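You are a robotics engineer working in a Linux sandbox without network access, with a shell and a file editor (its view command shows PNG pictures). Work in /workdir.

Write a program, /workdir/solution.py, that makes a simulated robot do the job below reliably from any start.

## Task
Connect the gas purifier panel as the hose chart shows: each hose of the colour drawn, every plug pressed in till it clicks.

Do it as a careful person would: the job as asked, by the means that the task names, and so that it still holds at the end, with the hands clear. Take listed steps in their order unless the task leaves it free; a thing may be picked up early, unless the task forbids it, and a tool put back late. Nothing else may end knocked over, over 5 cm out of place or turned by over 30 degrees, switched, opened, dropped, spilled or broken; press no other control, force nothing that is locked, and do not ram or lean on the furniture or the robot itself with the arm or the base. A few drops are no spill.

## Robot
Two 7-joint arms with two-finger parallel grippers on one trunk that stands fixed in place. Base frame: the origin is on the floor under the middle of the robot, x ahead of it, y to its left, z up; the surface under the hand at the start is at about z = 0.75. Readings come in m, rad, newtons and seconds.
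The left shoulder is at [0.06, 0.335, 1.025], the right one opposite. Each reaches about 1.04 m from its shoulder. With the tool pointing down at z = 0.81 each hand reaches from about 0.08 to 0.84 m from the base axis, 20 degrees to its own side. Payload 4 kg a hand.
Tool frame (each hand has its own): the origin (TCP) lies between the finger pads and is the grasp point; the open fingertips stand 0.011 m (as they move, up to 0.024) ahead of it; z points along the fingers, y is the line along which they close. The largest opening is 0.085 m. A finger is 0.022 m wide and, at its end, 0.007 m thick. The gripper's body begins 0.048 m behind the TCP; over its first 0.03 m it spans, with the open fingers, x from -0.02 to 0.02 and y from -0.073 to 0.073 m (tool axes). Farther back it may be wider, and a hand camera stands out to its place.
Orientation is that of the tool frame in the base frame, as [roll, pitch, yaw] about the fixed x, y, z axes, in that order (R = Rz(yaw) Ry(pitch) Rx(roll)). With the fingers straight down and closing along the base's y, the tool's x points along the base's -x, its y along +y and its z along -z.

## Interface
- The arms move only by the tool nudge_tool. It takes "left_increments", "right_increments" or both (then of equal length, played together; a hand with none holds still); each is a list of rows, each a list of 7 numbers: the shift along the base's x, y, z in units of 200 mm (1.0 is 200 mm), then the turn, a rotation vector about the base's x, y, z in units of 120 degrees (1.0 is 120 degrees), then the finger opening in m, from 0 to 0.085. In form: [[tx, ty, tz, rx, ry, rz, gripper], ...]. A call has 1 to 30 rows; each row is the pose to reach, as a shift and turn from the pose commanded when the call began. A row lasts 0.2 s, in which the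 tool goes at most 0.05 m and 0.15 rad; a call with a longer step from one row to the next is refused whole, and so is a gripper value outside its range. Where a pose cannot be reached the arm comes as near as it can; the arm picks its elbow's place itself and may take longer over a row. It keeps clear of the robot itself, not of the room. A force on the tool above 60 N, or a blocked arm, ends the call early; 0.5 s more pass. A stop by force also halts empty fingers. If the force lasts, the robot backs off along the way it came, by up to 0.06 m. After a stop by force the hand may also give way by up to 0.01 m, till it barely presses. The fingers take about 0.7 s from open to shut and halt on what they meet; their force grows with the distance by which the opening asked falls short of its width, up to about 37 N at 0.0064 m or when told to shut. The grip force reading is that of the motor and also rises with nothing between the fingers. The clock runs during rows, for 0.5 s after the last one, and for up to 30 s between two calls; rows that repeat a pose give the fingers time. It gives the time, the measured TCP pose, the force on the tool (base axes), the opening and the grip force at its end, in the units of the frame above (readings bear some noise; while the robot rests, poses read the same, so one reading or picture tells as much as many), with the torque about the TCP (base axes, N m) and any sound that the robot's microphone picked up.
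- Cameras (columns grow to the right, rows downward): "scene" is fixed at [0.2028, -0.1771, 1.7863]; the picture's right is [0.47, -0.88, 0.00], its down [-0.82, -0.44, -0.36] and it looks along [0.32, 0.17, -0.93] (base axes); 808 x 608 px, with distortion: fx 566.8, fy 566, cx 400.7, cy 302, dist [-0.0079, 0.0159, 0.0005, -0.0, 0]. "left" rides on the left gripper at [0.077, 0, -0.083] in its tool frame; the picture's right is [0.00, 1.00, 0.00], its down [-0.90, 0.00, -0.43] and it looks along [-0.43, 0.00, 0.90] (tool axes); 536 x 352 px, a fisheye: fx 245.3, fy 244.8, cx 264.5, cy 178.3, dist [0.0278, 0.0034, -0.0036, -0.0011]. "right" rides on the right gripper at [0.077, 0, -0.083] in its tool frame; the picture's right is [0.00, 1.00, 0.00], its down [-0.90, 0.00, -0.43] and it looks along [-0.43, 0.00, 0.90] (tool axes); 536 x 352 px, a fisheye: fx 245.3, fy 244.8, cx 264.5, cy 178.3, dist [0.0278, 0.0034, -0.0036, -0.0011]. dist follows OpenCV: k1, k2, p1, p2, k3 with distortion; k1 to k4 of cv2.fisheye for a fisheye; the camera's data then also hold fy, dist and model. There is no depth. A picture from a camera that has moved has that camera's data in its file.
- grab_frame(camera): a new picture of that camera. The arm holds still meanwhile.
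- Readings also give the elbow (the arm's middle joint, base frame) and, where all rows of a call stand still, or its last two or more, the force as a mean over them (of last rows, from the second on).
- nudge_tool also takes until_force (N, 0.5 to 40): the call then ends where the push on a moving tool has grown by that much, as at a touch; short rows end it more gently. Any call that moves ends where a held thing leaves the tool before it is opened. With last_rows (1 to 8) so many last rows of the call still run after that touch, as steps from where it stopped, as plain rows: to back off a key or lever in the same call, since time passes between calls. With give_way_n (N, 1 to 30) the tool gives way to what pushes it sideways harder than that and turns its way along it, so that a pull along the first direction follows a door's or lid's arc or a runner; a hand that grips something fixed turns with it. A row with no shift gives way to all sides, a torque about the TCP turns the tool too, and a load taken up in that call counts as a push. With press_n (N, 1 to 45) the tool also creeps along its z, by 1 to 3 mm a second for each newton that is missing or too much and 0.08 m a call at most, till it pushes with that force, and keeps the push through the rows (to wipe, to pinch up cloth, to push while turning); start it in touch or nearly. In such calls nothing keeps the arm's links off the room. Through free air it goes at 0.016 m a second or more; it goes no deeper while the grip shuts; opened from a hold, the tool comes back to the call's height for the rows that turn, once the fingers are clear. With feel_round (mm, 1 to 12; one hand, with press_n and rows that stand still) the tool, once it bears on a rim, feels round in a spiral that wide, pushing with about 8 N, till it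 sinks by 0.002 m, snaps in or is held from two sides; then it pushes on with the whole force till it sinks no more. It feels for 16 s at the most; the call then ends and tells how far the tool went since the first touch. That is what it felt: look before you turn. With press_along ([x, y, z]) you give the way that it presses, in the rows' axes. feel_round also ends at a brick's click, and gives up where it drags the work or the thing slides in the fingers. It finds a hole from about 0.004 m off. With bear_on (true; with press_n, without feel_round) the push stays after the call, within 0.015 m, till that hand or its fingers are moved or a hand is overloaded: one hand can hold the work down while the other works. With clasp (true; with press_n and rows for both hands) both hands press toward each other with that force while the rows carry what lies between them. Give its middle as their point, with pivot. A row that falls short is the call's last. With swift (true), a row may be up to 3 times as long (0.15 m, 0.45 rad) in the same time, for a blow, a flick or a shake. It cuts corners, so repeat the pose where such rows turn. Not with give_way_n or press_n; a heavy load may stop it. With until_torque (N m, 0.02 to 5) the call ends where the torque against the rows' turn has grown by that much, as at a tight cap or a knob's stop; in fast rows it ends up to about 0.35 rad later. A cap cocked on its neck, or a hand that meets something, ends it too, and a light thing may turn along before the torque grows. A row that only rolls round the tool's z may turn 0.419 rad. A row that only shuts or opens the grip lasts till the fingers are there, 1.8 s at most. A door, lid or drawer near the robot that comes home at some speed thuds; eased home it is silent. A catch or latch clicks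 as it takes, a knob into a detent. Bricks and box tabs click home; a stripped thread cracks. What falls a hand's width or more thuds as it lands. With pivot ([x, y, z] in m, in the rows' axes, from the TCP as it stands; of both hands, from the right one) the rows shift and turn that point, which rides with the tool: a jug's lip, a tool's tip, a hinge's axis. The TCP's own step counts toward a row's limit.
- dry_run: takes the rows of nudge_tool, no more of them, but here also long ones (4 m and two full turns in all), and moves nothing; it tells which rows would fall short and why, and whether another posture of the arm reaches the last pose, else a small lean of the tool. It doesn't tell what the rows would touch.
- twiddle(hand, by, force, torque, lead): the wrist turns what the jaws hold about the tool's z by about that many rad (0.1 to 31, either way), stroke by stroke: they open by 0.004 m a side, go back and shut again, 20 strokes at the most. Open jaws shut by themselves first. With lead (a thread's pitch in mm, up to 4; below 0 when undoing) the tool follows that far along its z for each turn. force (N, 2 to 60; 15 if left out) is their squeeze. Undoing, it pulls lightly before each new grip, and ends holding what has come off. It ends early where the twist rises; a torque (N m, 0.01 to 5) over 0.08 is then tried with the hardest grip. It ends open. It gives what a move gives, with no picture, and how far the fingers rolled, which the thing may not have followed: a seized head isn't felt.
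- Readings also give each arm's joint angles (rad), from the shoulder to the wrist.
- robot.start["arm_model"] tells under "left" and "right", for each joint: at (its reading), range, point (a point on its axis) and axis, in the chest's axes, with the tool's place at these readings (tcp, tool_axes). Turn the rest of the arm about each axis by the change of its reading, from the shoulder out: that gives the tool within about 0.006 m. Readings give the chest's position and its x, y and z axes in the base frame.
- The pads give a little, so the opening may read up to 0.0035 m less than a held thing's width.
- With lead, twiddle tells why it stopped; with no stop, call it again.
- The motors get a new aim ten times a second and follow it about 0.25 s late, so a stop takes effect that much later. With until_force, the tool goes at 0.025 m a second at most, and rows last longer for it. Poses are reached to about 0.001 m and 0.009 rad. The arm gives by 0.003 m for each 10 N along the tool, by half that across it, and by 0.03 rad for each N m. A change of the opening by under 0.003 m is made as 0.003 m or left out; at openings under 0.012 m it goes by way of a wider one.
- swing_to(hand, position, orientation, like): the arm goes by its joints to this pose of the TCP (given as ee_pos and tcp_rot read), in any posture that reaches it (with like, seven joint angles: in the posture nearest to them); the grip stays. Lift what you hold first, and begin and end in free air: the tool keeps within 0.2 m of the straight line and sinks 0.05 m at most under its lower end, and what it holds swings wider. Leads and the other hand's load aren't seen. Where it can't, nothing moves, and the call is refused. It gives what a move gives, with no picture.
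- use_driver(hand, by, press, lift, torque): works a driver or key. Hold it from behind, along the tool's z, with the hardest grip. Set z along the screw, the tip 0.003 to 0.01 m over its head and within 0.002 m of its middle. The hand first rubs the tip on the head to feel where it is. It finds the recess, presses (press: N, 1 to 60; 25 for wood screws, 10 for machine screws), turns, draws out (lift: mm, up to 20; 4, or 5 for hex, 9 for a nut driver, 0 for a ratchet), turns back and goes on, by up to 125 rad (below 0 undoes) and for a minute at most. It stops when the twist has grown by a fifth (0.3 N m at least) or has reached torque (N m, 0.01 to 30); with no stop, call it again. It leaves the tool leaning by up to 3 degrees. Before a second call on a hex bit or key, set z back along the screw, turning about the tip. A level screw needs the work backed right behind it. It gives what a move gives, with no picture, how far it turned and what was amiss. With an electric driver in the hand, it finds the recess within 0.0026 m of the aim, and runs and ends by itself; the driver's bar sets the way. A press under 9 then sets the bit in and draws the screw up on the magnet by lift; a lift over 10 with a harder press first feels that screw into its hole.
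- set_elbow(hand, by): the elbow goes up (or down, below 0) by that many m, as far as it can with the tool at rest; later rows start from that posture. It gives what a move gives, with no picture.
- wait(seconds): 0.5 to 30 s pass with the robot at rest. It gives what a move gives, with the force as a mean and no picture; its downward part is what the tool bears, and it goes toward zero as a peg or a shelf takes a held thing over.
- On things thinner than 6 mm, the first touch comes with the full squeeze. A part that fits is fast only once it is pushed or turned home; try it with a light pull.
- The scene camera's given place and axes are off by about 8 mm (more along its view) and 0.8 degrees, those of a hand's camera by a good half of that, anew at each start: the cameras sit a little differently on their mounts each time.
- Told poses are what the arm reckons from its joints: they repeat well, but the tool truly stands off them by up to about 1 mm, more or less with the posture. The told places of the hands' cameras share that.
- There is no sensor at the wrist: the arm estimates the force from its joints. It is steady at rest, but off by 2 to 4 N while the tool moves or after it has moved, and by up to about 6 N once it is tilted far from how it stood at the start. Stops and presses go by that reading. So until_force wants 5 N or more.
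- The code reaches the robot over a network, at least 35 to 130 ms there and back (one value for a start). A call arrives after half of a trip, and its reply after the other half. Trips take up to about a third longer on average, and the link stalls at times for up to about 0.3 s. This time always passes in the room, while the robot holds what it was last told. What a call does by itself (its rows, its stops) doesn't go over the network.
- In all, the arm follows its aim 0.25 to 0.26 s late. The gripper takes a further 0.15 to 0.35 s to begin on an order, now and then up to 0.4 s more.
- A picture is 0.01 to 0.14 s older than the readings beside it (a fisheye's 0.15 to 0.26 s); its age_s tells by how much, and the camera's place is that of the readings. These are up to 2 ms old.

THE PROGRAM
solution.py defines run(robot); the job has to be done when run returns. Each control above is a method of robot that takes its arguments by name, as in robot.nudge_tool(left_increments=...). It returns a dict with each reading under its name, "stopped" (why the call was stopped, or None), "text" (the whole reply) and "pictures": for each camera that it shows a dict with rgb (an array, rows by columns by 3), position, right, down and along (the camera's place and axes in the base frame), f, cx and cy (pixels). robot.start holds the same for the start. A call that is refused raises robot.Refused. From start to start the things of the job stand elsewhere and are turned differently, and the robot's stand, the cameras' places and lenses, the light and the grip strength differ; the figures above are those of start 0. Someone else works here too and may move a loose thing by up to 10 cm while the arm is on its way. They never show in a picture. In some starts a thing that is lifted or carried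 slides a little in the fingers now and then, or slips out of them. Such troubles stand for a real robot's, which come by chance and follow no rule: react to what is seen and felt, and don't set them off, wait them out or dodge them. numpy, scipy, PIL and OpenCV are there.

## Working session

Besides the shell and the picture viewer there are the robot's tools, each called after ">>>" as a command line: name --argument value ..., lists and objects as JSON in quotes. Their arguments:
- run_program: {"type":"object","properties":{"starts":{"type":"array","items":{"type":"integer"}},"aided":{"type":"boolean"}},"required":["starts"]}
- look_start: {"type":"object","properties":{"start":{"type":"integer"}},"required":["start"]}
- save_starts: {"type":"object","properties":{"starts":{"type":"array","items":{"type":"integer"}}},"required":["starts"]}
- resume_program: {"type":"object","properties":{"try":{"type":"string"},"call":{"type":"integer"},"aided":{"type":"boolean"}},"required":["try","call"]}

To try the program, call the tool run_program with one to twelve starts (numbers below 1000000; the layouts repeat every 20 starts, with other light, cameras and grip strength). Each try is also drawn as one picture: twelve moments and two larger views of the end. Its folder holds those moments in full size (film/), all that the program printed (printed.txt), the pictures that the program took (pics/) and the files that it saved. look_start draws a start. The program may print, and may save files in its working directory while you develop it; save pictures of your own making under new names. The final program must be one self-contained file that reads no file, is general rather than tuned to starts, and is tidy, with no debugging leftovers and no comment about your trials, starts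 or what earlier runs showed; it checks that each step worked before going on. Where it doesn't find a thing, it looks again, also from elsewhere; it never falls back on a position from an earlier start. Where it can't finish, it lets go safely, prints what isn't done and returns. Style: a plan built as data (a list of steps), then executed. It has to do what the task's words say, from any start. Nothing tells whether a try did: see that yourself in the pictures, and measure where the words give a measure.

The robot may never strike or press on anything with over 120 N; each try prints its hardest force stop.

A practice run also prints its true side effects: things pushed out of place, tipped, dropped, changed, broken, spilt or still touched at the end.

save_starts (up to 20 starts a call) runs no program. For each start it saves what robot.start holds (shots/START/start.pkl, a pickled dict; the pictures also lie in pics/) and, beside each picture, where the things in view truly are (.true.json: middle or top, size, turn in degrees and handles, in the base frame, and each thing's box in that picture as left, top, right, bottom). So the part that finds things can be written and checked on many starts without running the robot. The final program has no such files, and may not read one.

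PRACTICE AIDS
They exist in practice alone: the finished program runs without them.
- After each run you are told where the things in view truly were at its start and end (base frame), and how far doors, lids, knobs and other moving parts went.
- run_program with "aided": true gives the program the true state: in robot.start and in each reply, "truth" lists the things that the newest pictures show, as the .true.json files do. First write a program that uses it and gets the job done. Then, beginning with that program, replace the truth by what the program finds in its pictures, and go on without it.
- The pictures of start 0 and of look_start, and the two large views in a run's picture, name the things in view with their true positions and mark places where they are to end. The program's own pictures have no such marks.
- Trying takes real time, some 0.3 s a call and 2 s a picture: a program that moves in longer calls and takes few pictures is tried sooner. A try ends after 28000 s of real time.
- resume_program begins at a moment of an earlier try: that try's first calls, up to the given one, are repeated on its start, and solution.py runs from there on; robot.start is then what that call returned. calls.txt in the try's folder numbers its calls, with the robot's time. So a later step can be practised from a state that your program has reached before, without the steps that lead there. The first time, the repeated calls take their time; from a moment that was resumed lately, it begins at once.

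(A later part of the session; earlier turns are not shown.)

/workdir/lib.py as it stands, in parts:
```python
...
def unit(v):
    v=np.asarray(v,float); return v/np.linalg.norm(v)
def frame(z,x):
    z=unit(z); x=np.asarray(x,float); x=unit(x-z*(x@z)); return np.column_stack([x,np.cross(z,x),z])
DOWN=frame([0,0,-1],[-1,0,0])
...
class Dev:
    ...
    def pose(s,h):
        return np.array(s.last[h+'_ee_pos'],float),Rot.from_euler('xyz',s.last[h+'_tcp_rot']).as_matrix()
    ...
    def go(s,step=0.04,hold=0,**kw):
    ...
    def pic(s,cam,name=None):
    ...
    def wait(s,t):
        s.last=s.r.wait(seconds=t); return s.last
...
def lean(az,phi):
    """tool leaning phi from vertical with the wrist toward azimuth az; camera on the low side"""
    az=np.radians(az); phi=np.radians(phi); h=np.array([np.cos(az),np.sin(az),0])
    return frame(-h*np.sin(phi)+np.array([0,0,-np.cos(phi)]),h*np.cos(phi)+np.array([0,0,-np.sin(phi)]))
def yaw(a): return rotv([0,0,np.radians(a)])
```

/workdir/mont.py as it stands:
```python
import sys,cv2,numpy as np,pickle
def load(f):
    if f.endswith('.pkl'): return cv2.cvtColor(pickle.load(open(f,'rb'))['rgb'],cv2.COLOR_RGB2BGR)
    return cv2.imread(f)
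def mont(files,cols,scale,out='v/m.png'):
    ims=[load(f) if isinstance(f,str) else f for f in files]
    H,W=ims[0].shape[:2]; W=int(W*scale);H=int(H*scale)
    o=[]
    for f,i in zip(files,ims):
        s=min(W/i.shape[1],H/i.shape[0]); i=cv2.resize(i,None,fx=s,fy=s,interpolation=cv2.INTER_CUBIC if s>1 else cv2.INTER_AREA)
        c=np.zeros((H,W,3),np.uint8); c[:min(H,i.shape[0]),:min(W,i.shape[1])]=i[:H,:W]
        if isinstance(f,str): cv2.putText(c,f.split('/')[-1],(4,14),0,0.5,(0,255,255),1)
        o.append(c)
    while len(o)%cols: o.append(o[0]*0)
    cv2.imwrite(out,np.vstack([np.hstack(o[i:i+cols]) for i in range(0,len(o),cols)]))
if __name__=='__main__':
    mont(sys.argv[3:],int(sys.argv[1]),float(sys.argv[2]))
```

View /workdir/v/a.png

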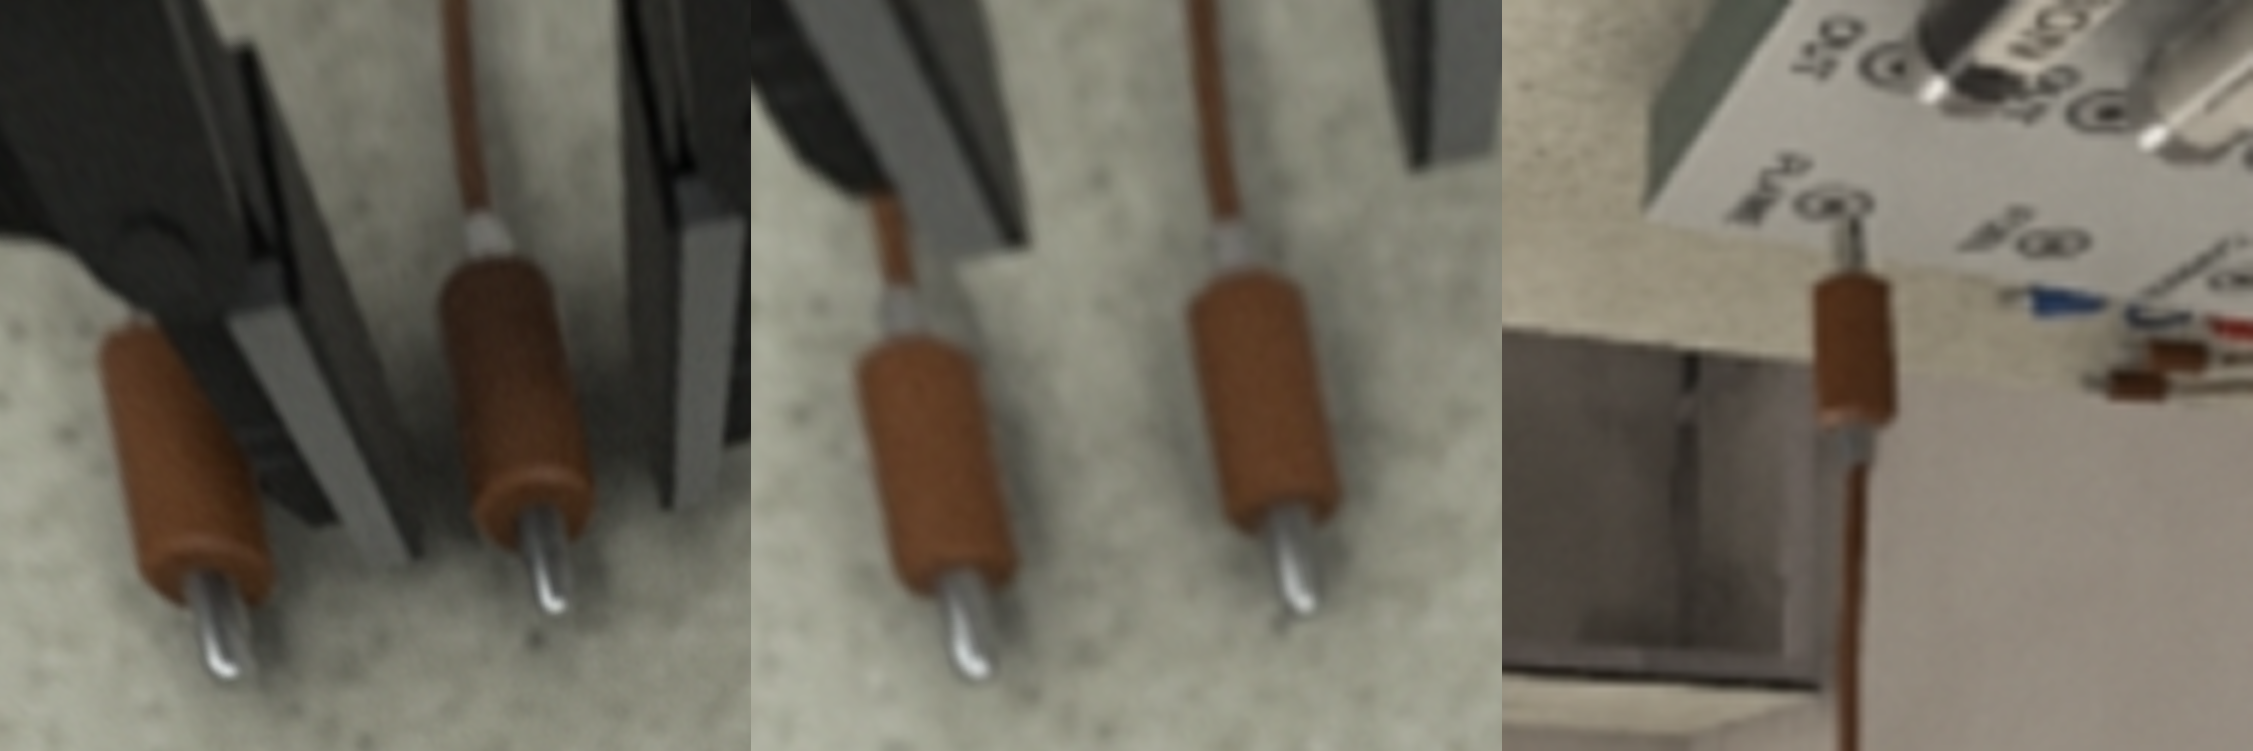

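```bash
cd /workdir; cat >> lib.py <<'E'

def wrap(a): return (a+np.pi)%(2*np.pi)-np.pi
class Arm:
    def __init__(s,h,st):
        m=st['arm_model'][h]; c=np.array(st['chest position']); s.sg=1 if h=='left' else -1
        s.at=np.array(m['at']); s.rng=np.array(m['range']); s.pt=np.array(m['point'])+c; s.ax=np.array(m['axis']); s.ax/=np.linalg.norm(s.ax,axis=1)[:,None]
        s.tcp=np.array(m['tcp'])+c; s.R0=np.array(m['tool_axes']).T
    def fk(s,q):
        R=np.eye(3); t=np.zeros(3); P=[];A=[]
        Qs=None
        for i in range(7):
            p=R@s.pt[i]+t; a=R@s.ax[i]; P.append(p);A.append(a)
            Q=cv2.Rodrigues(a*(q[i]-s.at[i]))[0]; R=Q@R; t=Q@(t-p)+p
        return R@s.tcp+t,R@s.R0,np.array(P),np.array(A)
    def ik(s,p,R,psi=60):
        psi=np.radians(psi)
        S=s.pt[1]; W=p-0.3095*R[:,2]; d=np.linalg.norm(W-S); n=(W-S)/d
        if d>0.732: return None
        up=unit(np.array([0,0,1])-n*n[2]); side=np.cross(up,n)*s.sg
        t=(0.4208**2-0.3145**2+d*d)/(2*d); r=np.sqrt(0.4208**2-t*t)
        E=S+n*t+r*(up*np.cos(psi)+side*np.sin(psi)); m=-up*np.sin(psi)+side*np.cos(psi)
        q=np.array([0,1.1,-1.2,1.6,1.4,0.9,2.0])
        for _ in range(100):
            x,Q,P,A=s.fk(q); e=np.r_[p-x,0.3*Rot.from_matrix(R@Q.T).as_rotvec(),m@(E-P[3])]
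            if np.linalg.norm(e)<2e-4:
                q=wrap(q)
                if q[5]>0: q[4]=wrap(q[4]+np.pi); q[5]*=-1; q[6]=wrap(q[6]+np.pi)
                return q
            J=np.vstack([np.cross(A,x-P).T,0.3*A.T,np.r_[np.cross(A[:3],P[3]-P[:3])@m,0,0,0,0]])
            dq=J.T@np.linalg.solve(J@J.T+1e-5*np.eye(7),e); q+=dq*min(1,0.4/np.abs(dq).max())
def swing(s,h,p,R,psi=60):
    p=np.array(p,float); q=s.arms[h].ik(p,R,psi); t0=time.time()
    s.last=s.r.swing_to(hand=h,position=list(p),orientation=list(Rot.from_matrix(R).as_euler('xyz')),like=list(q))
    s.cmd[h]=(p,R); pp,RR=s.pose(h)
    print(f"SWING {h} t={s.last['t']} real={time.time()-t0:.1f} err={np.round((pp-p)*1000,1)} q={s.last[h+'_joint angles']} want={q.round(2)} stop={s.last['stopped']}",[l for l in s.last['text'].split('\n') if not l.startswith(('t:','left_','right_','chest','left joints','right joints'))])
Dev.swing=swing
def mk(robot):
    d=Dev(robot); st=pickle.load(open('/workdir/shots/0/start.pkl','rb')); d.arms={h:Arm(h,st) for h in ('left','right')}; return d
def axis_of(p,near):
    """true body centre and tip direction of the plug nearest to a point"""
    pl=min((t for t in p['truth'] if 'plug' in t['name']),key=lambda t:np.linalg.norm(np.array(t['centre'])-near))
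    y,t=np.radians([pl['yaw'],pl['tilt']])
    tail=np.array([-np.sin(y)*np.sin(t),np.cos(y)*np.sin(t),np.cos(t)])
    print('   true',pl['centre'],pl['yaw'],pl['tilt'])
    return np.array(pl['centre'])+0.003*tail,-tail
def take_pose(c,dirn,az,phi=30,G=np.array([-0.003,0,0.0155])):
    az=np.radians(az); phi=np.radians(phi); h=np.array([np.cos(az),np.sin(az),0]); h=unit(h-dirn*(h@dirn))
    R=frame(-h*np.sin(phi)+dirn*np.cos(phi),h*np.cos(phi)+dirn*np.sin(phi))
    return c-0.003*dirn-R@G,R
E
cat > exp.py <<'E'
def run(robot):
    d=mk(robot)
    for h,sg in (('left',1),('right',-1)):
        try: d.swing(h,[0.40,sg*0.22,1.02],lean(sg*130,30))
        except robot.Refused as e: print('REFUSED',e); return
    R=yaw(11)@DOWN
    P=np.array([0.411,-0.3025,0.757])
    d.swing('right',P+[0,0,0.10],R)
    d.go(right=(P+[0,0,0.0185],R,0.03),hold=1)
    d.go(right=(None,None,0.0))
    d.go(right=(P+[0,0,0.25],R))
    d.go(right=([0.36,-0.07,1.11],lean(-115,25)),left=([0.36,0.10,0.96],lean(115,30),0.05),hold=4)
    p=d.pic('left'); d.pic('scene'); d.pic('right')
    c,a=axis_of(p,[0.38,0,0.88]); print(c,a,[t for t in p['truth'] if t['centre'][2]>0.8])
    t,R=take_pose(c,a,115)
    d.go(left=(t+R@[0.05,0,-0.03],R),hold=2); p=d.pic('left'); axis_of(p,c)
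    d.go(left=(t,R),hold=2); p=d.pic('left'); axis_of(p,c)
    d.go(left=(None,None,0.0)); p=d.pic('left'); axis_of(p,c); d.pic('scene')
    d.go(left=([0.36,0.07,1.11],lean(115,30)),right=([0.36,-0.10,0.98],lean(-115,30)),hold=1); d.pic('scene')
    d.go(right=(None,None,0.05)); d.wait(1); d.pic('scene');  p=d.pic('right'); axis_of(p,[0.38,0,0.92])
E
cat lib.py exp.py > solution.py
```

```text
(no output)
```

>>> run_program --starts '[6]' --aided true

```text
start 6: the program ran to its end; ended at 42 s after 23 calls; force stops 0; side effects: none; picture: runs/006_start6/film.png
truly, at the start (base frame, m): brown gas hose middle [0.471, 0.266, 0.753]; brown hose plug middle [0.39, 0.238, 0.757], turned -59.0 degrees; brown hose plug middle [0.412, 0.204, 0.757], turned -58.0 degrees; brown gas hose middle [0.487, -0.267, 0.753]; brown hose plug middle [0.402, -0.263, 0.757], turned -79.0 degrees; brown hose plug middle [0.409, -0.303, 0.757], turned -79.0 degrees; brown gas hose middle [0.769, -0.331, 0.753]; brown hose plug middle [0.684, -0.322, 0.757], turned -82.0 degrees; brown hose plug middle [0.689, -0.362, 0.757], turned -83.0 degrees; red gas hose middle [0.477, 0.311, 0.755]; red hose plug middle [0.39, 0.323, 0.757], turned -85.0 degrees; red hose plug middle [0.4, 0.278, 0.758], turned -81.0 degrees; red gas hose middle [0.772, -0.254, 0.753]; red hose plug middle [0.688, -0.237, 0.757], turned -88.0 degrees; red hose plug middle [0.69, -0.277, 0.757], turned -88.0 degrees; blue gas hose middle [0.733, 0.247, 0.753]
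truly, at the end (base frame, m): brown gas hose middle [0.471, 0.266, 0.753]; brown hose plug middle [0.39, 0.238, 0.757], turned -59.0 degrees; brown hose plug middle [0.412, 0.204, 0.757], turned -58.0 degrees; brown gas hose middle [0.431, -0.001, 0.799]; brown hose plug middle [0.371, 0.0, 0.76], turned 92.0 degrees; brown hose plug middle [0.367, -0.03, 0.759], turned 136.0 degrees; brown gas hose middle [0.769, -0.331, 0.753]; brown hose plug middle [0.684, -0.322, 0.757], turned -82.0 degrees; brown hose plug middle [0.689, -0.362, 0.757], turned -83.0 degrees; red gas hose middle [0.477, 0.311, 0.755]; red hose plug middle [0.39, 0.323, 0.757], turned -85.0 degrees; red hose plug middle [0.4, 0.278, 0.758], turned -81.0 degrees; red gas hose middle [0.772, -0.254, 0.753]; red hose plug middle [0.688, -0.237, 0.757], turned -88.0 degrees; red hose plug middle [0.69, -0.277, 0.757], turned -88.0 degrees; blue gas hose middle [0.733, 0.247, 0.753]
ant=[-1.25  0.74 -1.98  2.14 -2.38 -0.88 -0.15] stop=None []
SWING right t=22.8 real=4.0 err=[ 0.2 -0.4 -0.2] q=[-0.766, 0.904, -1.405, 2.068, -2.124, -1.15, -0.932] want=[-0.77  0.95 -1.46  2.06 -2.09 -1.21 -0.97] stop=None []
right t=24.7 real=3.9 err=[0.  0.1 0. ] rot=[-0.2  0.1 -0.1] F=[0.0, -0.1, 0.4] w=0.0296 gf=0.0 stop=None pics=[]
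right t=26.2 real=2.4 err=[0.1 0.1 0.1] rot=[-0.2  0.1 -0.1] F=[0.0, -0.1, 0.5] w=0.015 gf=43.0 stop=None pics=[]
right t=28.0 real=5.0 err=[-0.5 -0.2  0.1] rot=[-0.2  0.1 -0. ] F=[-0.1, -0.2, -0.9] w=0.015 gf=43.2 stop=None pics=[]
left t=31.0 real=8.1 err=[ 0.1  0.4 -0.2] rot=[-0.   0.   0.3] F=[0.6, -2.0, -0.4] w=0.0503 gf=0.0 stop=None pics=[]
right t=31.0 real=8.1 err=[ 0.1 -0.1  0.1] rot=[-0.3  0.1 -0.2] F=[2.5, -1.0, -1.7] w=0.015 gf=43.2 stop=None pics=[]
pic 00_left 1.7 ['stopped', 'text', 'taken', 'truth', 'pictures']
pic 01_scene 1.7 
pic 02_right 1.5 
   true [0.356, 0.002, 0.869] -175.0 14
[0.35606325 0.001277   0.87191089] [-0.02108488  0.24100131 -0.97029573] [{'name': 'brown gas hose', 'centre': [0.39, -0.005, 1.008], 'corners': [[0.361, 0.004, 0.891], [0.371, -0.047, 1.102], [0.412, 0.001, 1.023], [0.411, 0.004, 1.002]], 'top_z': 1.105}, {'name': 'brown hose plug', 'centre': [0.356, 0.002, 0.869], 'size': [0.015, 0.015, 0.046], 'yaw': -175.0, 'tilt': 14, 'foot_top_z': [0.845, 0.894]}, {'name': 'brown hose plug', 'centre': [0.363, -0.065, 1.093], 'size': [0.015, 0.015, 0.046], 'yaw': -25.0, 'tilt': 65, 'foot_top_z': [1.076, 1.109]}]
left t=33.0 real=5.9 err=[-0.1  0.5  0.2] rot=[-0.2 -0.2  0.2] F=[1.4, -2.1, -0.2] w=0.0503 gf=0.1 stop=None pics=[]
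pic 03_left 1.3 
   true [0.378, 0.005, 0.865] 178.0 8
left t=34.6 real=5.3 err=[-0.  -0.   0.2] rot=[-0.2 -0.2  0.2] F=[-0.4, -0.6, -1.1] w=0.0503 gf=0.1 stop=None pics=[]
pic 04_left 1.3 
   true [0.389, -0.003, 0.863] 175.0 6
left t=36.5 real=3.8 err=[-0.   0.1  0.3] rot=[-0.2 -0.2  0.2] F=[-0.4, -0.7, -1.0] w=0.0 gf=34.3 stop=None pics=[]
pic 05_left 1.7 
   true [0.389, -0.003, 0.863] 175.0 6
pic 06_scene 1.6 
left t=38.9 real=7.9 err=[-0.2  0.1  0.2] rot=[ 0.3 -0.1 -0.2] F=[-1.3, -2.6, -1.5] w=0.0 gf=34.6 stop=None pics=[]
right t=38.9 real=7.9 err=[-0.3 -0.1  0.1] rot=[0.  0.2 0. ] F=[2.8, -0.5, -0.6] w=0.015 gf=43.0 stop=None pics=[]
pic 07_scene 1.5 
   >> ['heard: thud']
right t=40.2 real=4.2 err=[-0.3  0.1  0.2] rot=[0.  0.2 0.1] F=[2.8, -0.6, -0.4] w=0.05 gf=0.1 stop=None pics=[]
pic 08_scene 1.5 
pic 09_right 1.2 
   true [0.371, 0.0, 0.76] 92.0 78
```

```bash
cd /workdir; head -4 runs/006_start6/printed.txt | cut -c1-260; R=runs/006_start6; python3 mont.py 3 1.1 $R/0[0-8]*.pkl
```

```text
SWING left t=8.7 real=14.3 err=[-0.4  0.6 -0.4] q=[-1.253, 0.75, -1.981, 2.147, -2.379, -0.876, -0.154] want=[-1.25  0.75 -1.98  2.14 -2.38 -0.88 -0.15] stop=None []
SWING right t=19.8 real=13.0 err=[-0.4 -0.3 -0.1] q=[-1.253, 0.749, -1.984, 2.149, -2.375, -0.878, -0.154] want=[-1.25  0.74 -1.98  2.14 -2.38 -0.88 -0.15] stop=None []
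SWING right t=22.8 real=4.0 err=[ 0.2 -0.4 -0.2] q=[-0.766, 0.904, -1.405, 2.068, -2.124, -1.15, -0.932] want=[-0.77  0.95 -1.46  2.06 -2.09 -1.21 -0.97] stop=None []
right t=24.7 real=3.9 err=[0.  0.1 0. ] rot=[-0.2  0.1 -0.1] F=[0.0, -0.1, 0.4] w=0.0296 gf=0.0 stop=None pics=[]
```

View /workdir/v/m.png

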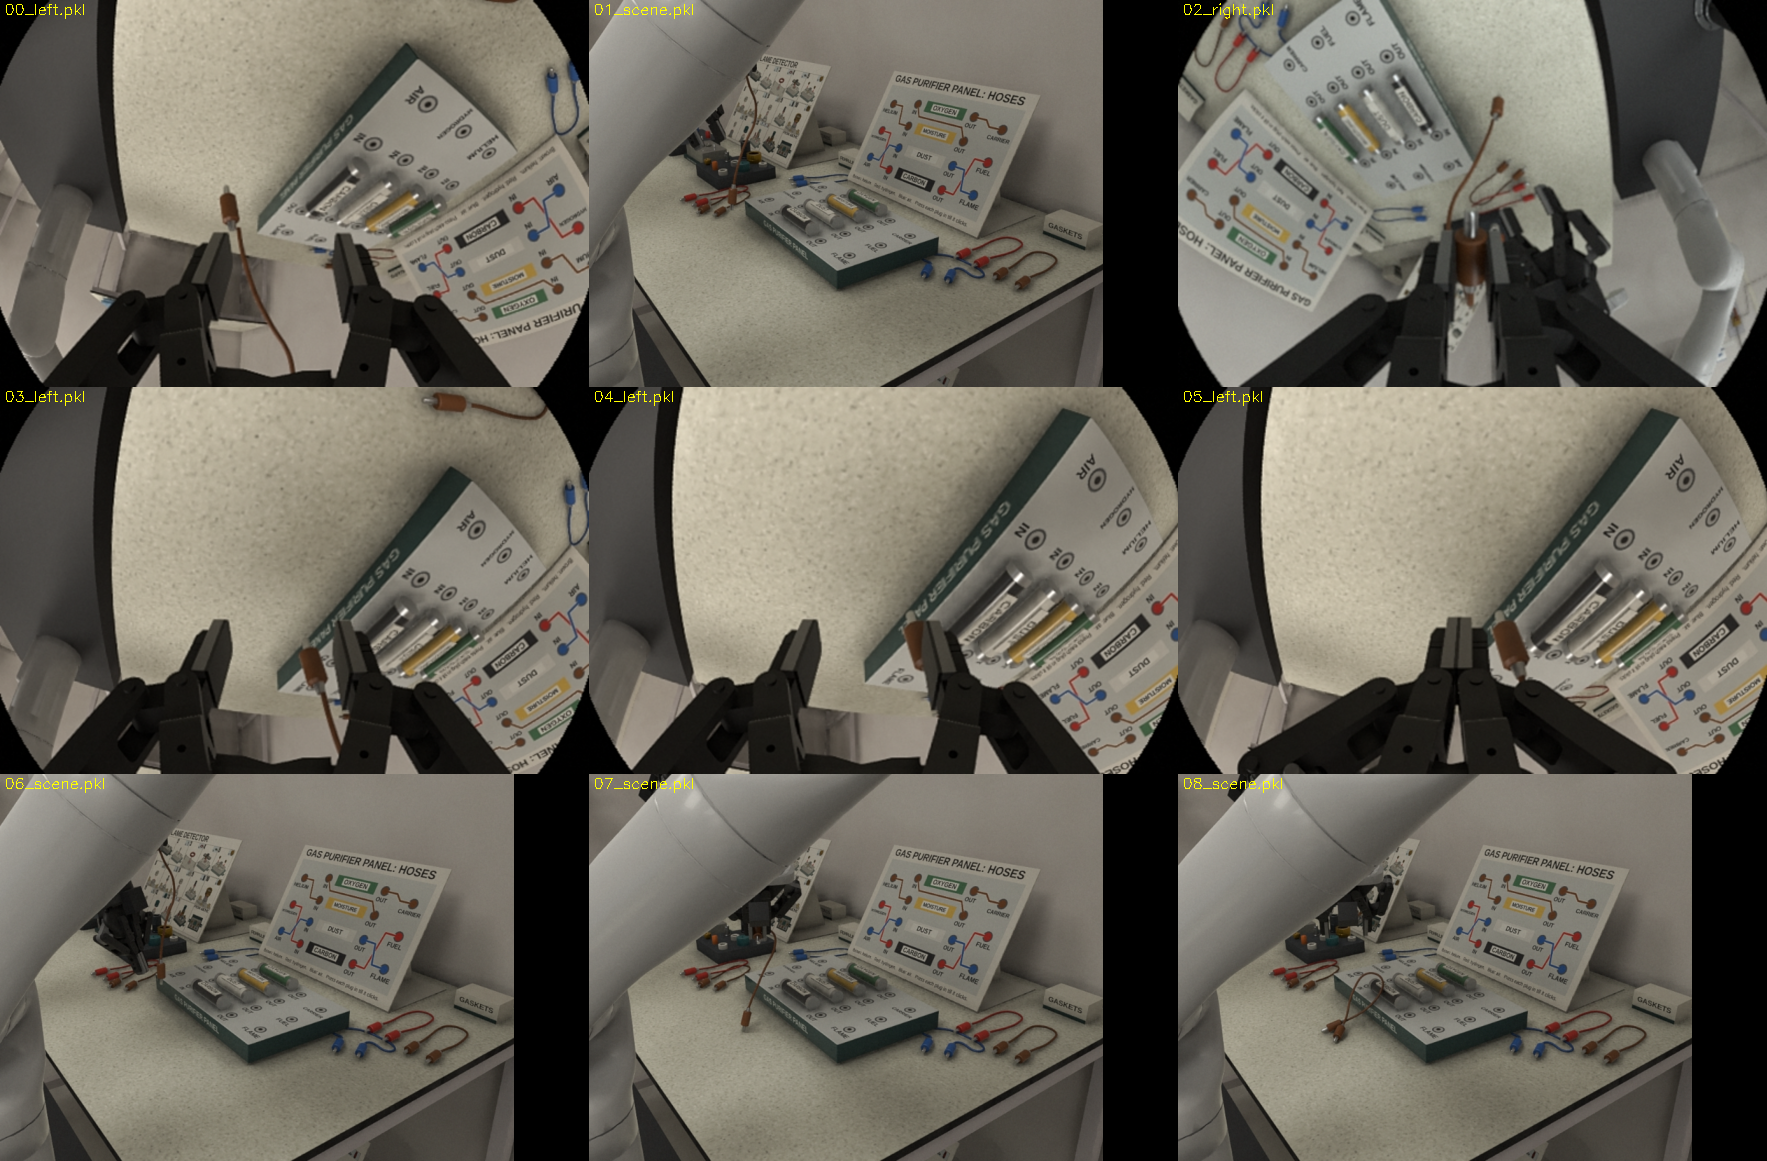

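```bash
cd /workdir; cat runs/006_start6/calls.txt | head -9; cat > exp.py <<'E'
def run(robot):
    d=mk(robot); d.grip['right']=0
    for i in range(8):
        d.wait(0.5); print(d.last['t']); axis_of(d.last,[0.38,0,0.88])
    p=d.pic('left'); c,a=axis_of(p,[0.38,0,0.88])
    t,R=take_pose(c,a,115)
    d.go(left=(t+R@[0.05,0,-0.03],R),hold=2); p=d.pic('left'); axis_of(p,c)
    d.go(left=(t+R@[0.02,0,-0.012],R),hold=2); p=d.pic('left'); axis_of(p,c)
    d.go(left=(t,R),hold=2); p=d.pic('left'); axis_of(p,c)
    d.wait(1); p=d.pic('left'); axis_of(p,c); d.pic('right')
    d.go(left=(None,None,0.0)); p=d.pic('left'); axis_of(p,c); d.pic('right')
E
cat lib.py exp.py > solution.py
```

```text
1 8.7 s swing_to
2 19.8 s swing_to
3 22.8 s swing_to
4 24.7 s nudge_tool
5 26.2 s nudge_tool
6 28.0 s nudge_tool
7 31.0 s nudge_tool
8 31.2 s grab_frame
9 31.3 s grab_frame
```

>>> resume_program --try "006_start6" --call 7 --aided true

```text
start 6: the program ran to its end; ended at 48 s after 21 calls; force stops 0; side effects: hose brown1 a is still touched; hose brown1 b is still touched; picture: runs/007_start6/film.png
truly, at the start (base frame, m): brown gas hose middle [0.471, 0.266, 0.753]; brown hose plug middle [0.39, 0.238, 0.757], turned -59.0 degrees; brown hose plug middle [0.412, 0.204, 0.757], turned -58.0 degrees; brown gas hose middle [0.487, -0.267, 0.753]; brown hose plug middle [0.402, -0.263, 0.757], turned -79.0 degrees; brown hose plug middle [0.409, -0.303, 0.757], turned -79.0 degrees; brown gas hose middle [0.769, -0.331, 0.753]; brown hose plug middle [0.684, -0.322, 0.757], turned -82.0 degrees; brown hose plug middle [0.689, -0.362, 0.757], turned -83.0 degrees; red gas hose middle [0.477, 0.311, 0.755]; red hose plug middle [0.39, 0.323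, 0.757], turned -85.0 degrees; red hose plug middle [0.4, 0.278, 0.758], turned -81.0 degrees; red gas hose middle [0.772, -0.254, 0.753]; red hose plug middle [0.688, -0.237, 0.757], turned -88.0 degrees; red hose plug middle [0.69, -0.277, 0.757], turned -88.0 degrees; blue gas hose middle [0.733, 0.247, 0.753]
truly, at the end (base frame, m): brown gas hose middle [0.471, 0.266, 0.753]; brown hose plug middle [0.39, 0.238, 0.757], turned -59.0 degrees; brown hose plug middle [0.412, 0.204, 0.757], turned -58.0 degrees; brown gas hose middle [0.395, -0.009, 1.006]; brown hose plug middle [0.382, 0.004, 0.863], turned 180.0 degrees; brown hose plug middle [0.363, -0.065, 1.093], turned -25.0 degrees; brown gas hose middle [0.769, -0.331, 0.753]; brown hose plug middle [0.684, -0.322, 0.757], turned -82.0 degrees; brown hose plug middle [0.689, -0.362, 0.757], turned -83.0 degrees; red gas hose middle [0.477, 0.311, 0.755]; red hose plug middle [0.39, 0.323, 0.757], turned -85.0 degrees; red hose plug middle [0.4, 0.278, 0.758], turned -81.0 degrees; red gas hose middle [0.772, -0.254, 0.753]; red hose plug middle [0.688, -0.237, 0.757], turned -88.0 degrees; red hose plug middle [0.69, -0.277, 0.757], turned -88.0 degrees; blue gas hose middle [0.733, 0.247, 0.753]
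32.1
   true [0.371, 0.005, 0.866] -180.0 9
33.3
   true [0.379, 0.005, 0.865] 177.0 8
34.4
   true [0.382, 0.005, 0.864] 176.0 7
35.5
   true [0.382, 0.005, 0.864] 176.0 7
36.7
   true [0.382, 0.005, 0.864] 176.0 7
37.8
   true [0.382, 0.005, 0.864] 176.0 7
38.9
   true [0.382, 0.005, 0.864] 176.0 7
40.0
   true [0.382, 0.005, 0.864] 176.0 7
pic 00_left 1.7 ['stopped', 'text', 'taken', 'truth', 'pictures']
   true [0.382, 0.005, 0.864] 176.0 7
left t=41.7 real=3.3 err=[-0.2 -0.6  0.7] rot=[-0.1  0.1 -0.4] F=[-0.4, -1.9, 0.3] w=0.0503 gf=0.0 stop=None pics=[]
pic 01_left 1.8 
   true [0.382, 0.005, 0.864] 176.0 7
left t=43.1 real=2.6 err=[-0.7 -0.5  0.5] rot=[-0.1  0.1 -0.4] F=[-0.3, -0.7, -1.3] w=0.0503 gf=0.1 stop=None pics=[]
pic 02_left 1.8 
   true [0.382, 0.005, 0.864] 176.0 7
left t=44.5 real=2.3 err=[ 0.1 -0.1 -0.2] rot=[-0.1  0.1 -0.4] F=[-0.7, -2.5, 0.5] w=0.0503 gf=0.0 stop=None pics=[]
pic 03_left 1.1 
   true [0.382, 0.005, 0.864] 176.0 7
pic 04_left 1.1 
   true [0.382, 0.005, 0.864] 176.0 7
pic 05_right 1.2 
left t=48.1 real=3.1 err=[ 0.1 -0.2 -0.1] rot=[-0.1  0.1 -0.4] F=[-0.7, -2.7, 0.3] w=0.015 gf=43.4 stop=None pics=[]
pic 06_left 1.7 
   true [0.382, 0.004, 0.863] 180.0 4
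pic 07_right 1.2
```

```bash
cd /workdir; tail -3 runs/007_start6/calls.txt; cat > exp.py <<'E'
def run(robot):
    d=mk(robot); d.grip['right']=0; d.grip['left']=0
    d.go(left=([0.38,0.07,1.08],lean(115,30)),right=([0.38,-0.07,0.94],lean(-115,30)),hold=1); d.pic('left');d.pic('right')
    d.go(right=(None,None,0.05)); d.go(right=([0.36,-0.16,0.98],)); 
    for i in range(4):
        d.wait(0.5); print(d.last['t']); axis_of(d.last,[0.38,0,0.88])
    d.pic('left'); p=d.pic('right'); c,a=axis_of(p,[0.38,0,0.88]);print([t for t in p['truth'] if t['centre'][2]>0.8])
    t,R=take_pose(c,a,-115)
    d.go(right=(t+R@[0.05,0,-0.03],R),hold=2); p=d.pic('right'); axis_of(p,c)
    d.go(right=(t,R),hold=2); p=d.pic('right'); axis_of(p,c)
    d.go(right=(None,None,0.0)); p=d.pic('right'); axis_of(p,c); d.pic('left')
    d.go(left=([0.45,0.05,0.90],lean(135,30)),right=([0.45,-0.10,0.90],lean(-135,30)),hold=2); d.pic('left');d.pic('right'); p=d.pic('scene')
    print([t for t in p['truth'] if t['centre'][2]>0.8])
E
cat lib.py exp.py > solution.py
```

```text
26 48.1 s nudge_tool
27 48.3 s grab_frame
28 48.4 s grab_frame
```

>>> resume_program --try "007_start6" --call 28 --aided true

```text
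start 6: the program ran to its end; ended at 66 s after 22 calls; force stops 0; side effects: hose brown1 a is still touched; hose brown1 b is still touched; picture: runs/008_start6/film.png
truly, at the start (base frame, m): brown gas hose middle [0.471, 0.266, 0.753]; brown hose plug middle [0.39, 0.238, 0.757], turned -59.0 degrees; brown hose plug middle [0.412, 0.204, 0.757], turned -58.0 degrees; brown gas hose middle [0.487, -0.267, 0.753]; brown hose plug middle [0.402, -0.263, 0.757], turned -79.0 degrees; brown hose plug middle [0.409, -0.303, 0.757], turned -79.0 degrees; brown gas hose middle [0.769, -0.331, 0.753]; brown hose plug middle [0.684, -0.322, 0.757], turned -82.0 degrees; brown hose plug middle [0.689, -0.362, 0.757], turned -83.0 degrees; red gas hose middle [0.477, 0.311, 0.755]; red hose plug middle [0.39, 0.323, 0.757], turned -85.0 degrees; red hose plug middle [0.4, 0.278, 0.758], turned -81.0 degrees; red gas hose middle [0.772, -0.254, 0.753]; red hose plug middle [0.688, -0.237, 0.757], turned -88.0 degrees; red hose plug middle [0.69, -0.277, 0.757], turned -88.0 degrees; blue gas hose middle [0.733, 0.247, 0.753]
truly, at the end (base frame, m): brown gas hose middle [0.471, 0.266, 0.753]; brown hose plug middle [0.39, 0.238, 0.757], turned -59.0 degrees; brown hose plug middle [0.412, 0.204, 0.757], turned -58.0 degrees; brown gas hose middle [0.488, -0.025, 0.925]; brown hose plug middle [0.457, 0.043, 0.881], turned -159.0 degrees; brown hose plug middle [0.459, -0.091, 0.878], turned -2.0 degrees; brown gas hose middle [0.769, -0.331, 0.753]; brown hose plug middle [0.684, -0.322, 0.757], turned -82.0 degrees; brown hose plug middle [0.689, -0.362, 0.757], turned -83.0 degrees; red gas hose middle [0.477, 0.311, 0.755]; red hose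 plug middle [0.39, 0.323, 0.757], turned -85.0 degrees; red hose plug middle [0.4, 0.278, 0.758], turned -81.0 degrees; red gas hose middle [0.772, -0.254, 0.753]; red hose plug middle [0.688, -0.237, 0.757], turned -88.0 degrees; red hose plug middle [0.69, -0.277, 0.757], turned -88.0 degrees; blue gas hose middle [0.733, 0.247, 0.753]
] F=[-0.5, -2.4, -1.4] w=0.015 gf=42.8 stop=None pics=[]
right t=50.6 real=6.2 err=[-0.3  0.   0.4] rot=[0.1 0.1 0.2] F=[1.5, -0.1, -1.0] w=0.015 gf=42.5 stop=None pics=[]
pic 00_left 2.1 ['stopped', 'text', 'taken', 'truth', 'pictures']
pic 01_right 1.4 
right t=52.2 real=3.2 err=[-0.2  0.   0.3] rot=[0.1 0.1 0.2] F=[1.5, -0.1, -1.0] w=0.05 gf=0.0 stop=None pics=[]
right t=53.5 real=2.6 err=[ 0.1 -0.1  0.5] rot=[ 0.1 -0.2  0.1] F=[1.7, -0.1, -0.5] w=0.05 gf=0.1 stop=None pics=[]
54.6
   true [0.404, 0.03, 0.868] 40.0 15
55.7
   true [0.401, 0.025, 0.868] 39.0 14
56.9
   true [0.401, 0.025, 0.868] 39.0 14
58.0
   true [0.401, 0.025, 0.868] 39.0 14
pic 02_left 1.1 
pic 03_right 1.0 
   true [0.401, 0.025, 0.868] 39.0 14
[{'name': 'brown gas hose', 'centre': [0.409, 0.04, 1.009], 'corners': [[0.383, 0.061, 1.098], [0.407, 0.02, 0.909], [0.427, 0.046, 1.014], [0.383, 0.063, 1.084]], 'top_z': 1.104}, {'name': 'brown hose plug', 'centre': [0.384, 0.061, 1.062], 'size': [0.015, 0.015, 0.046], 'yaw': -179.0, 'tilt': 6, 'foot_top_z': [1.038, 1.086]}, {'name': 'brown hose plug', 'centre': [0.401, 0.025, 0.868], 'size': [0.015, 0.015, 0.046], 'yaw': 39.0, 'tilt': 14, 'foot_top_z': [0.844, 0.893]}]
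right t=60.2 real=4.3 err=[-0.1 -0.2 -0.1] rot=[0.  0.2 0.3] F=[0.9, -1.1, -0.1] w=0.05 gf=0.1 stop=None pics=[]
pic 04_right 1.1 
   true [0.401, 0.025, 0.868] 39.0 14
right t=61.7 real=4.0 err=[-0.1  0.1  0.2] rot=[0.  0.2 0.3] F=[1.4, -0.6, 1.2] w=0.05 gf=0.0 stop=None pics=[]
pic 05_right 1.6 
   true [0.401, 0.025, 0.868] 39.0 14
right t=63.3 real=3.8 err=[-0.2  0.1  0.1] rot=[0.  0.2 0.3] F=[1.2, -0.6, 1.1] w=0.0143 gf=43.1 stop=None pics=[]
pic 06_right 1.1 
   true [0.403, 0.026, 0.864] 20.0 14
pic 07_left 1.1 
left t=65.8 real=7.5 err=[-0.5  0.   0.3] rot=[ 0.3 -0.2  0.3] F=[-1.2, -3.5, -1.1] w=0.015 gf=42.9 stop=None pics=[]
right t=65.8 real=7.5 err=[-0.2 -0.1 -0.2] rot=[0.1 0.2 0.1] F=[1.3, -0.2, 0.1] w=0.0143 gf=42.9 stop=None pics=[]
pic 08_left 1.3 
pic 09_right 1.2 
pic 10_scene 1.4 
[{'name': 'brown gas hose', 'centre': [0.488, -0.025, 0.925], 'corners': [[0.454, 0.044, 0.918], [0.455, -0.096, 0.909], [0.519, -0.047, 0.931], [0.522, 0.0, 0.922]], 'top_z': 0.935}, {'name': 'brown hose plug', 'centre': [0.457, 0.043, 0.881], 'size': [0.015, 0.015, 0.046], 'yaw': -159.0, 'tilt': 6, 'foot_top_z': [0.858, 0.905]}, {'name': 'brown hose plug', 'centre': [0.459, -0.091, 0.878], 'size': [0.015, 0.015, 0.046], 'yaw': -2.0, 'tilt': 14, 'foot_top_z': [0.853, 0.903]}]
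```

```bash
cd /workdir; R=runs/008_start6; python3 mont.py 3 1.1 $R/0[0-6]*.pkl $R/0[89]*.pkl; tail -3 $R/calls.txt
```

```text
48 65.9 s grab_frame
49 66.1 s grab_frame
50 66.2 s grab_frame
```

View /workdir/v/m.png

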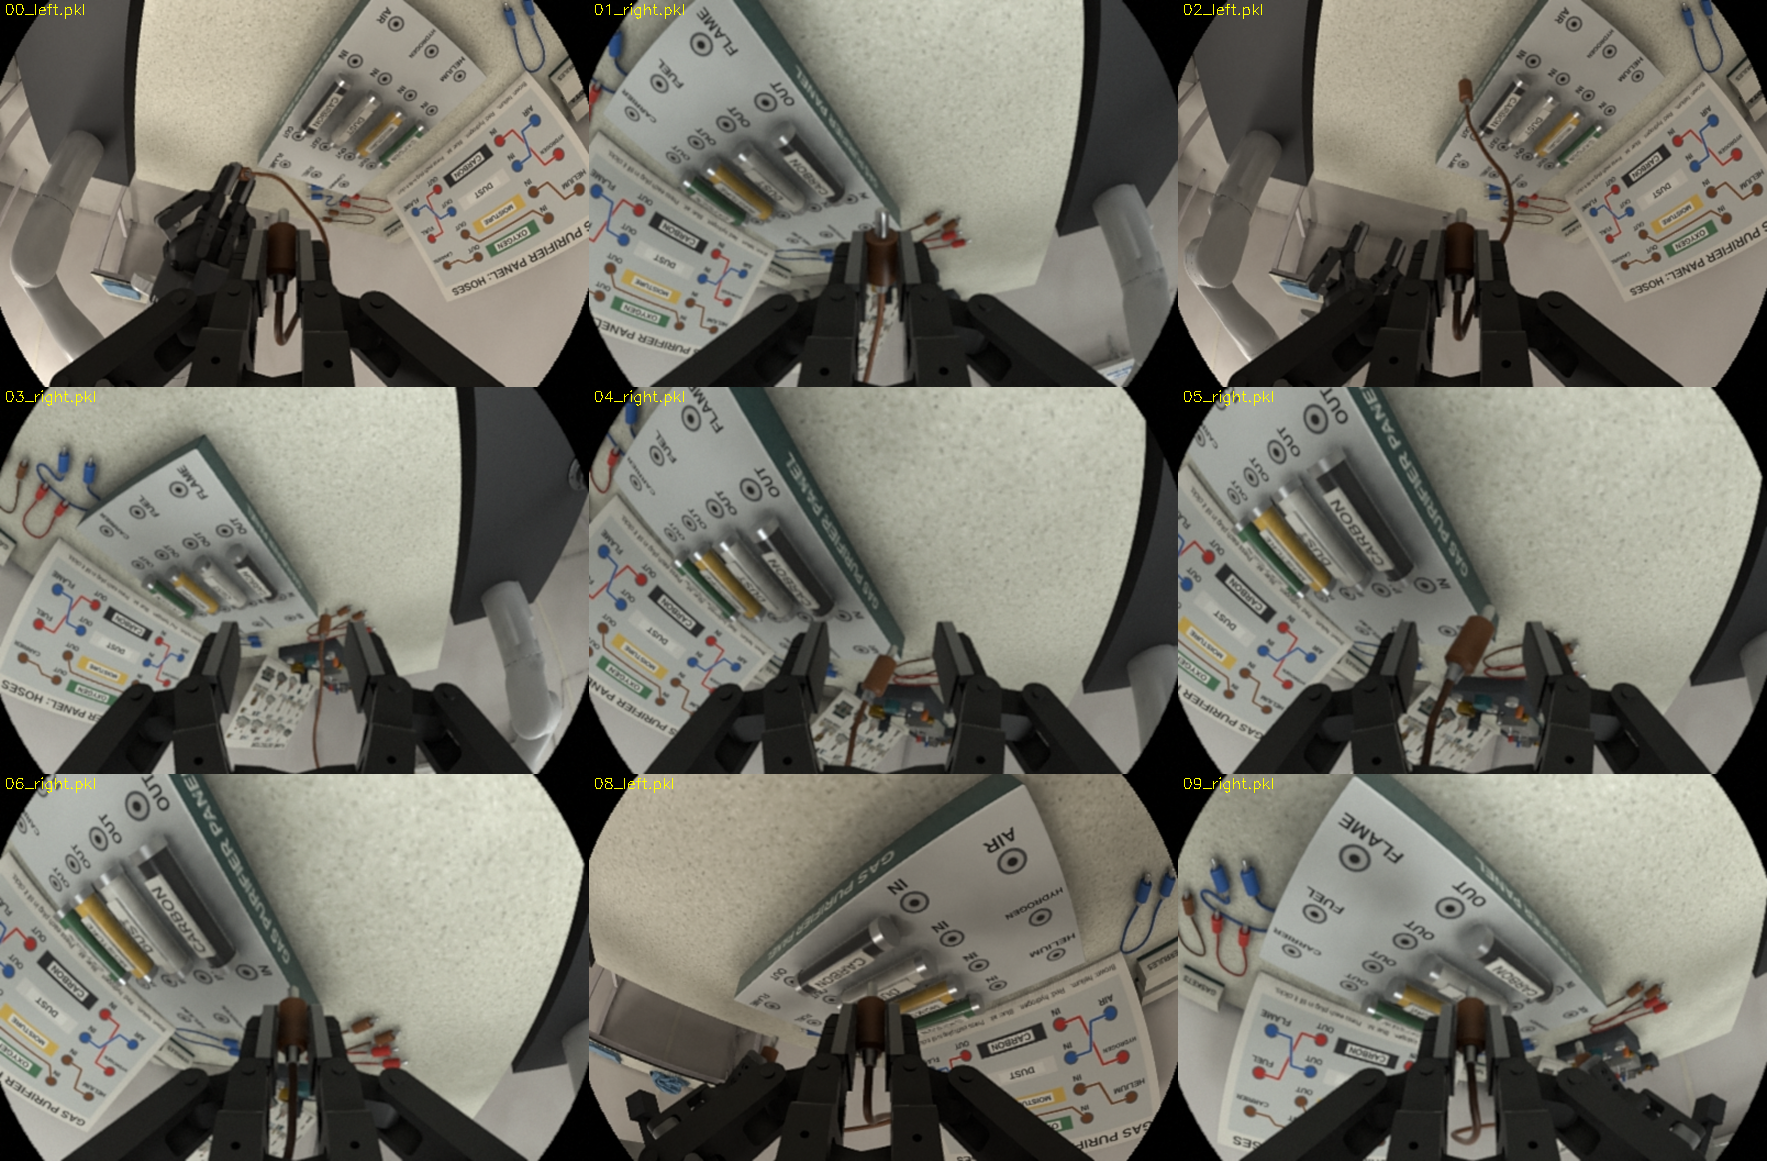

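```bash
cd /workdir; cat >> lib.py <<'E'
LAY=dict(zip('HE H AIR I1 I2 I3 I4 O1 O2 O3 O4 CARRIER FUEL FLAME'.split(),np.array([(66,150),(0,150),(-66,150)]+[(a,78) for a in(78,26,-26,-78)]+[(a,-78) for a in(78,26,-26,-78)]+[(66,-150),(0,-150),(-66,-150)])/1000))
def sock(n,x=(0.5548,-0.0216,0.790,-0.0401)):
    c,s=np.cos(x[3]),np.sin(x[3]); a,b=LAY[n]; return np.array([x[0]+c*a-s*b,x[1]+s*a+c*b,x[2]])
def near(p,q):
    t=min((t for t in p['truth'] if 'plug' in t['name']),key=lambda t:np.linalg.norm(np.array(t['centre'])-q)); return t['centre'],t['tilt']
E
cat > exp.py <<'E'
def run(robot):
    d=mk(robot); d.grip['right']=0; d.grip['left']=0
    tip={}
    for h,c,phi in (('left',[0.457,0.043,0.881],24),('right',[0.459,-0.091,0.878],16)):
        p,R=d.pose(h); tip[h]=R.T@(np.array(c)-p)+0.023*np.array([np.sin(np.radians(phi)),0,np.cos(np.radians(phi))]); print(h,tip[h]); tip[h][1]=0
    RL=lean(160,24); RR=lean(-110,35); S=sock('O1'); print(S)
    pl=S-RL@tip['left']
    d.go(left=(pl+[0,0,0.06],RL),right=(S+[0,-0.16,0.12],RR))
    d.go(left=(pl+[0,0,0.004],RL),right=(S+[0,-0.16,0.07],RR),hold=2); print(near(d.pic('left'),S)); d.pic('right'); d.pic('scene')
    for k in range(1,13):
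        d.go(left=(pl+[0,0,0.004-0.002*k],RL),hold=1); d.cmd['left']=(pl+[0,0,0.004-0.002*k],RL); print(0.004-0.002*k,d.last['left_moment'],near(d.last,S))
        if abs(d.last['left_contact_force'][2])>30: break
    d.pic('left'); d.pic('right'); d.pic('scene')
E
cat lib.py exp.py > solution.py
```

```text
(no output)
```

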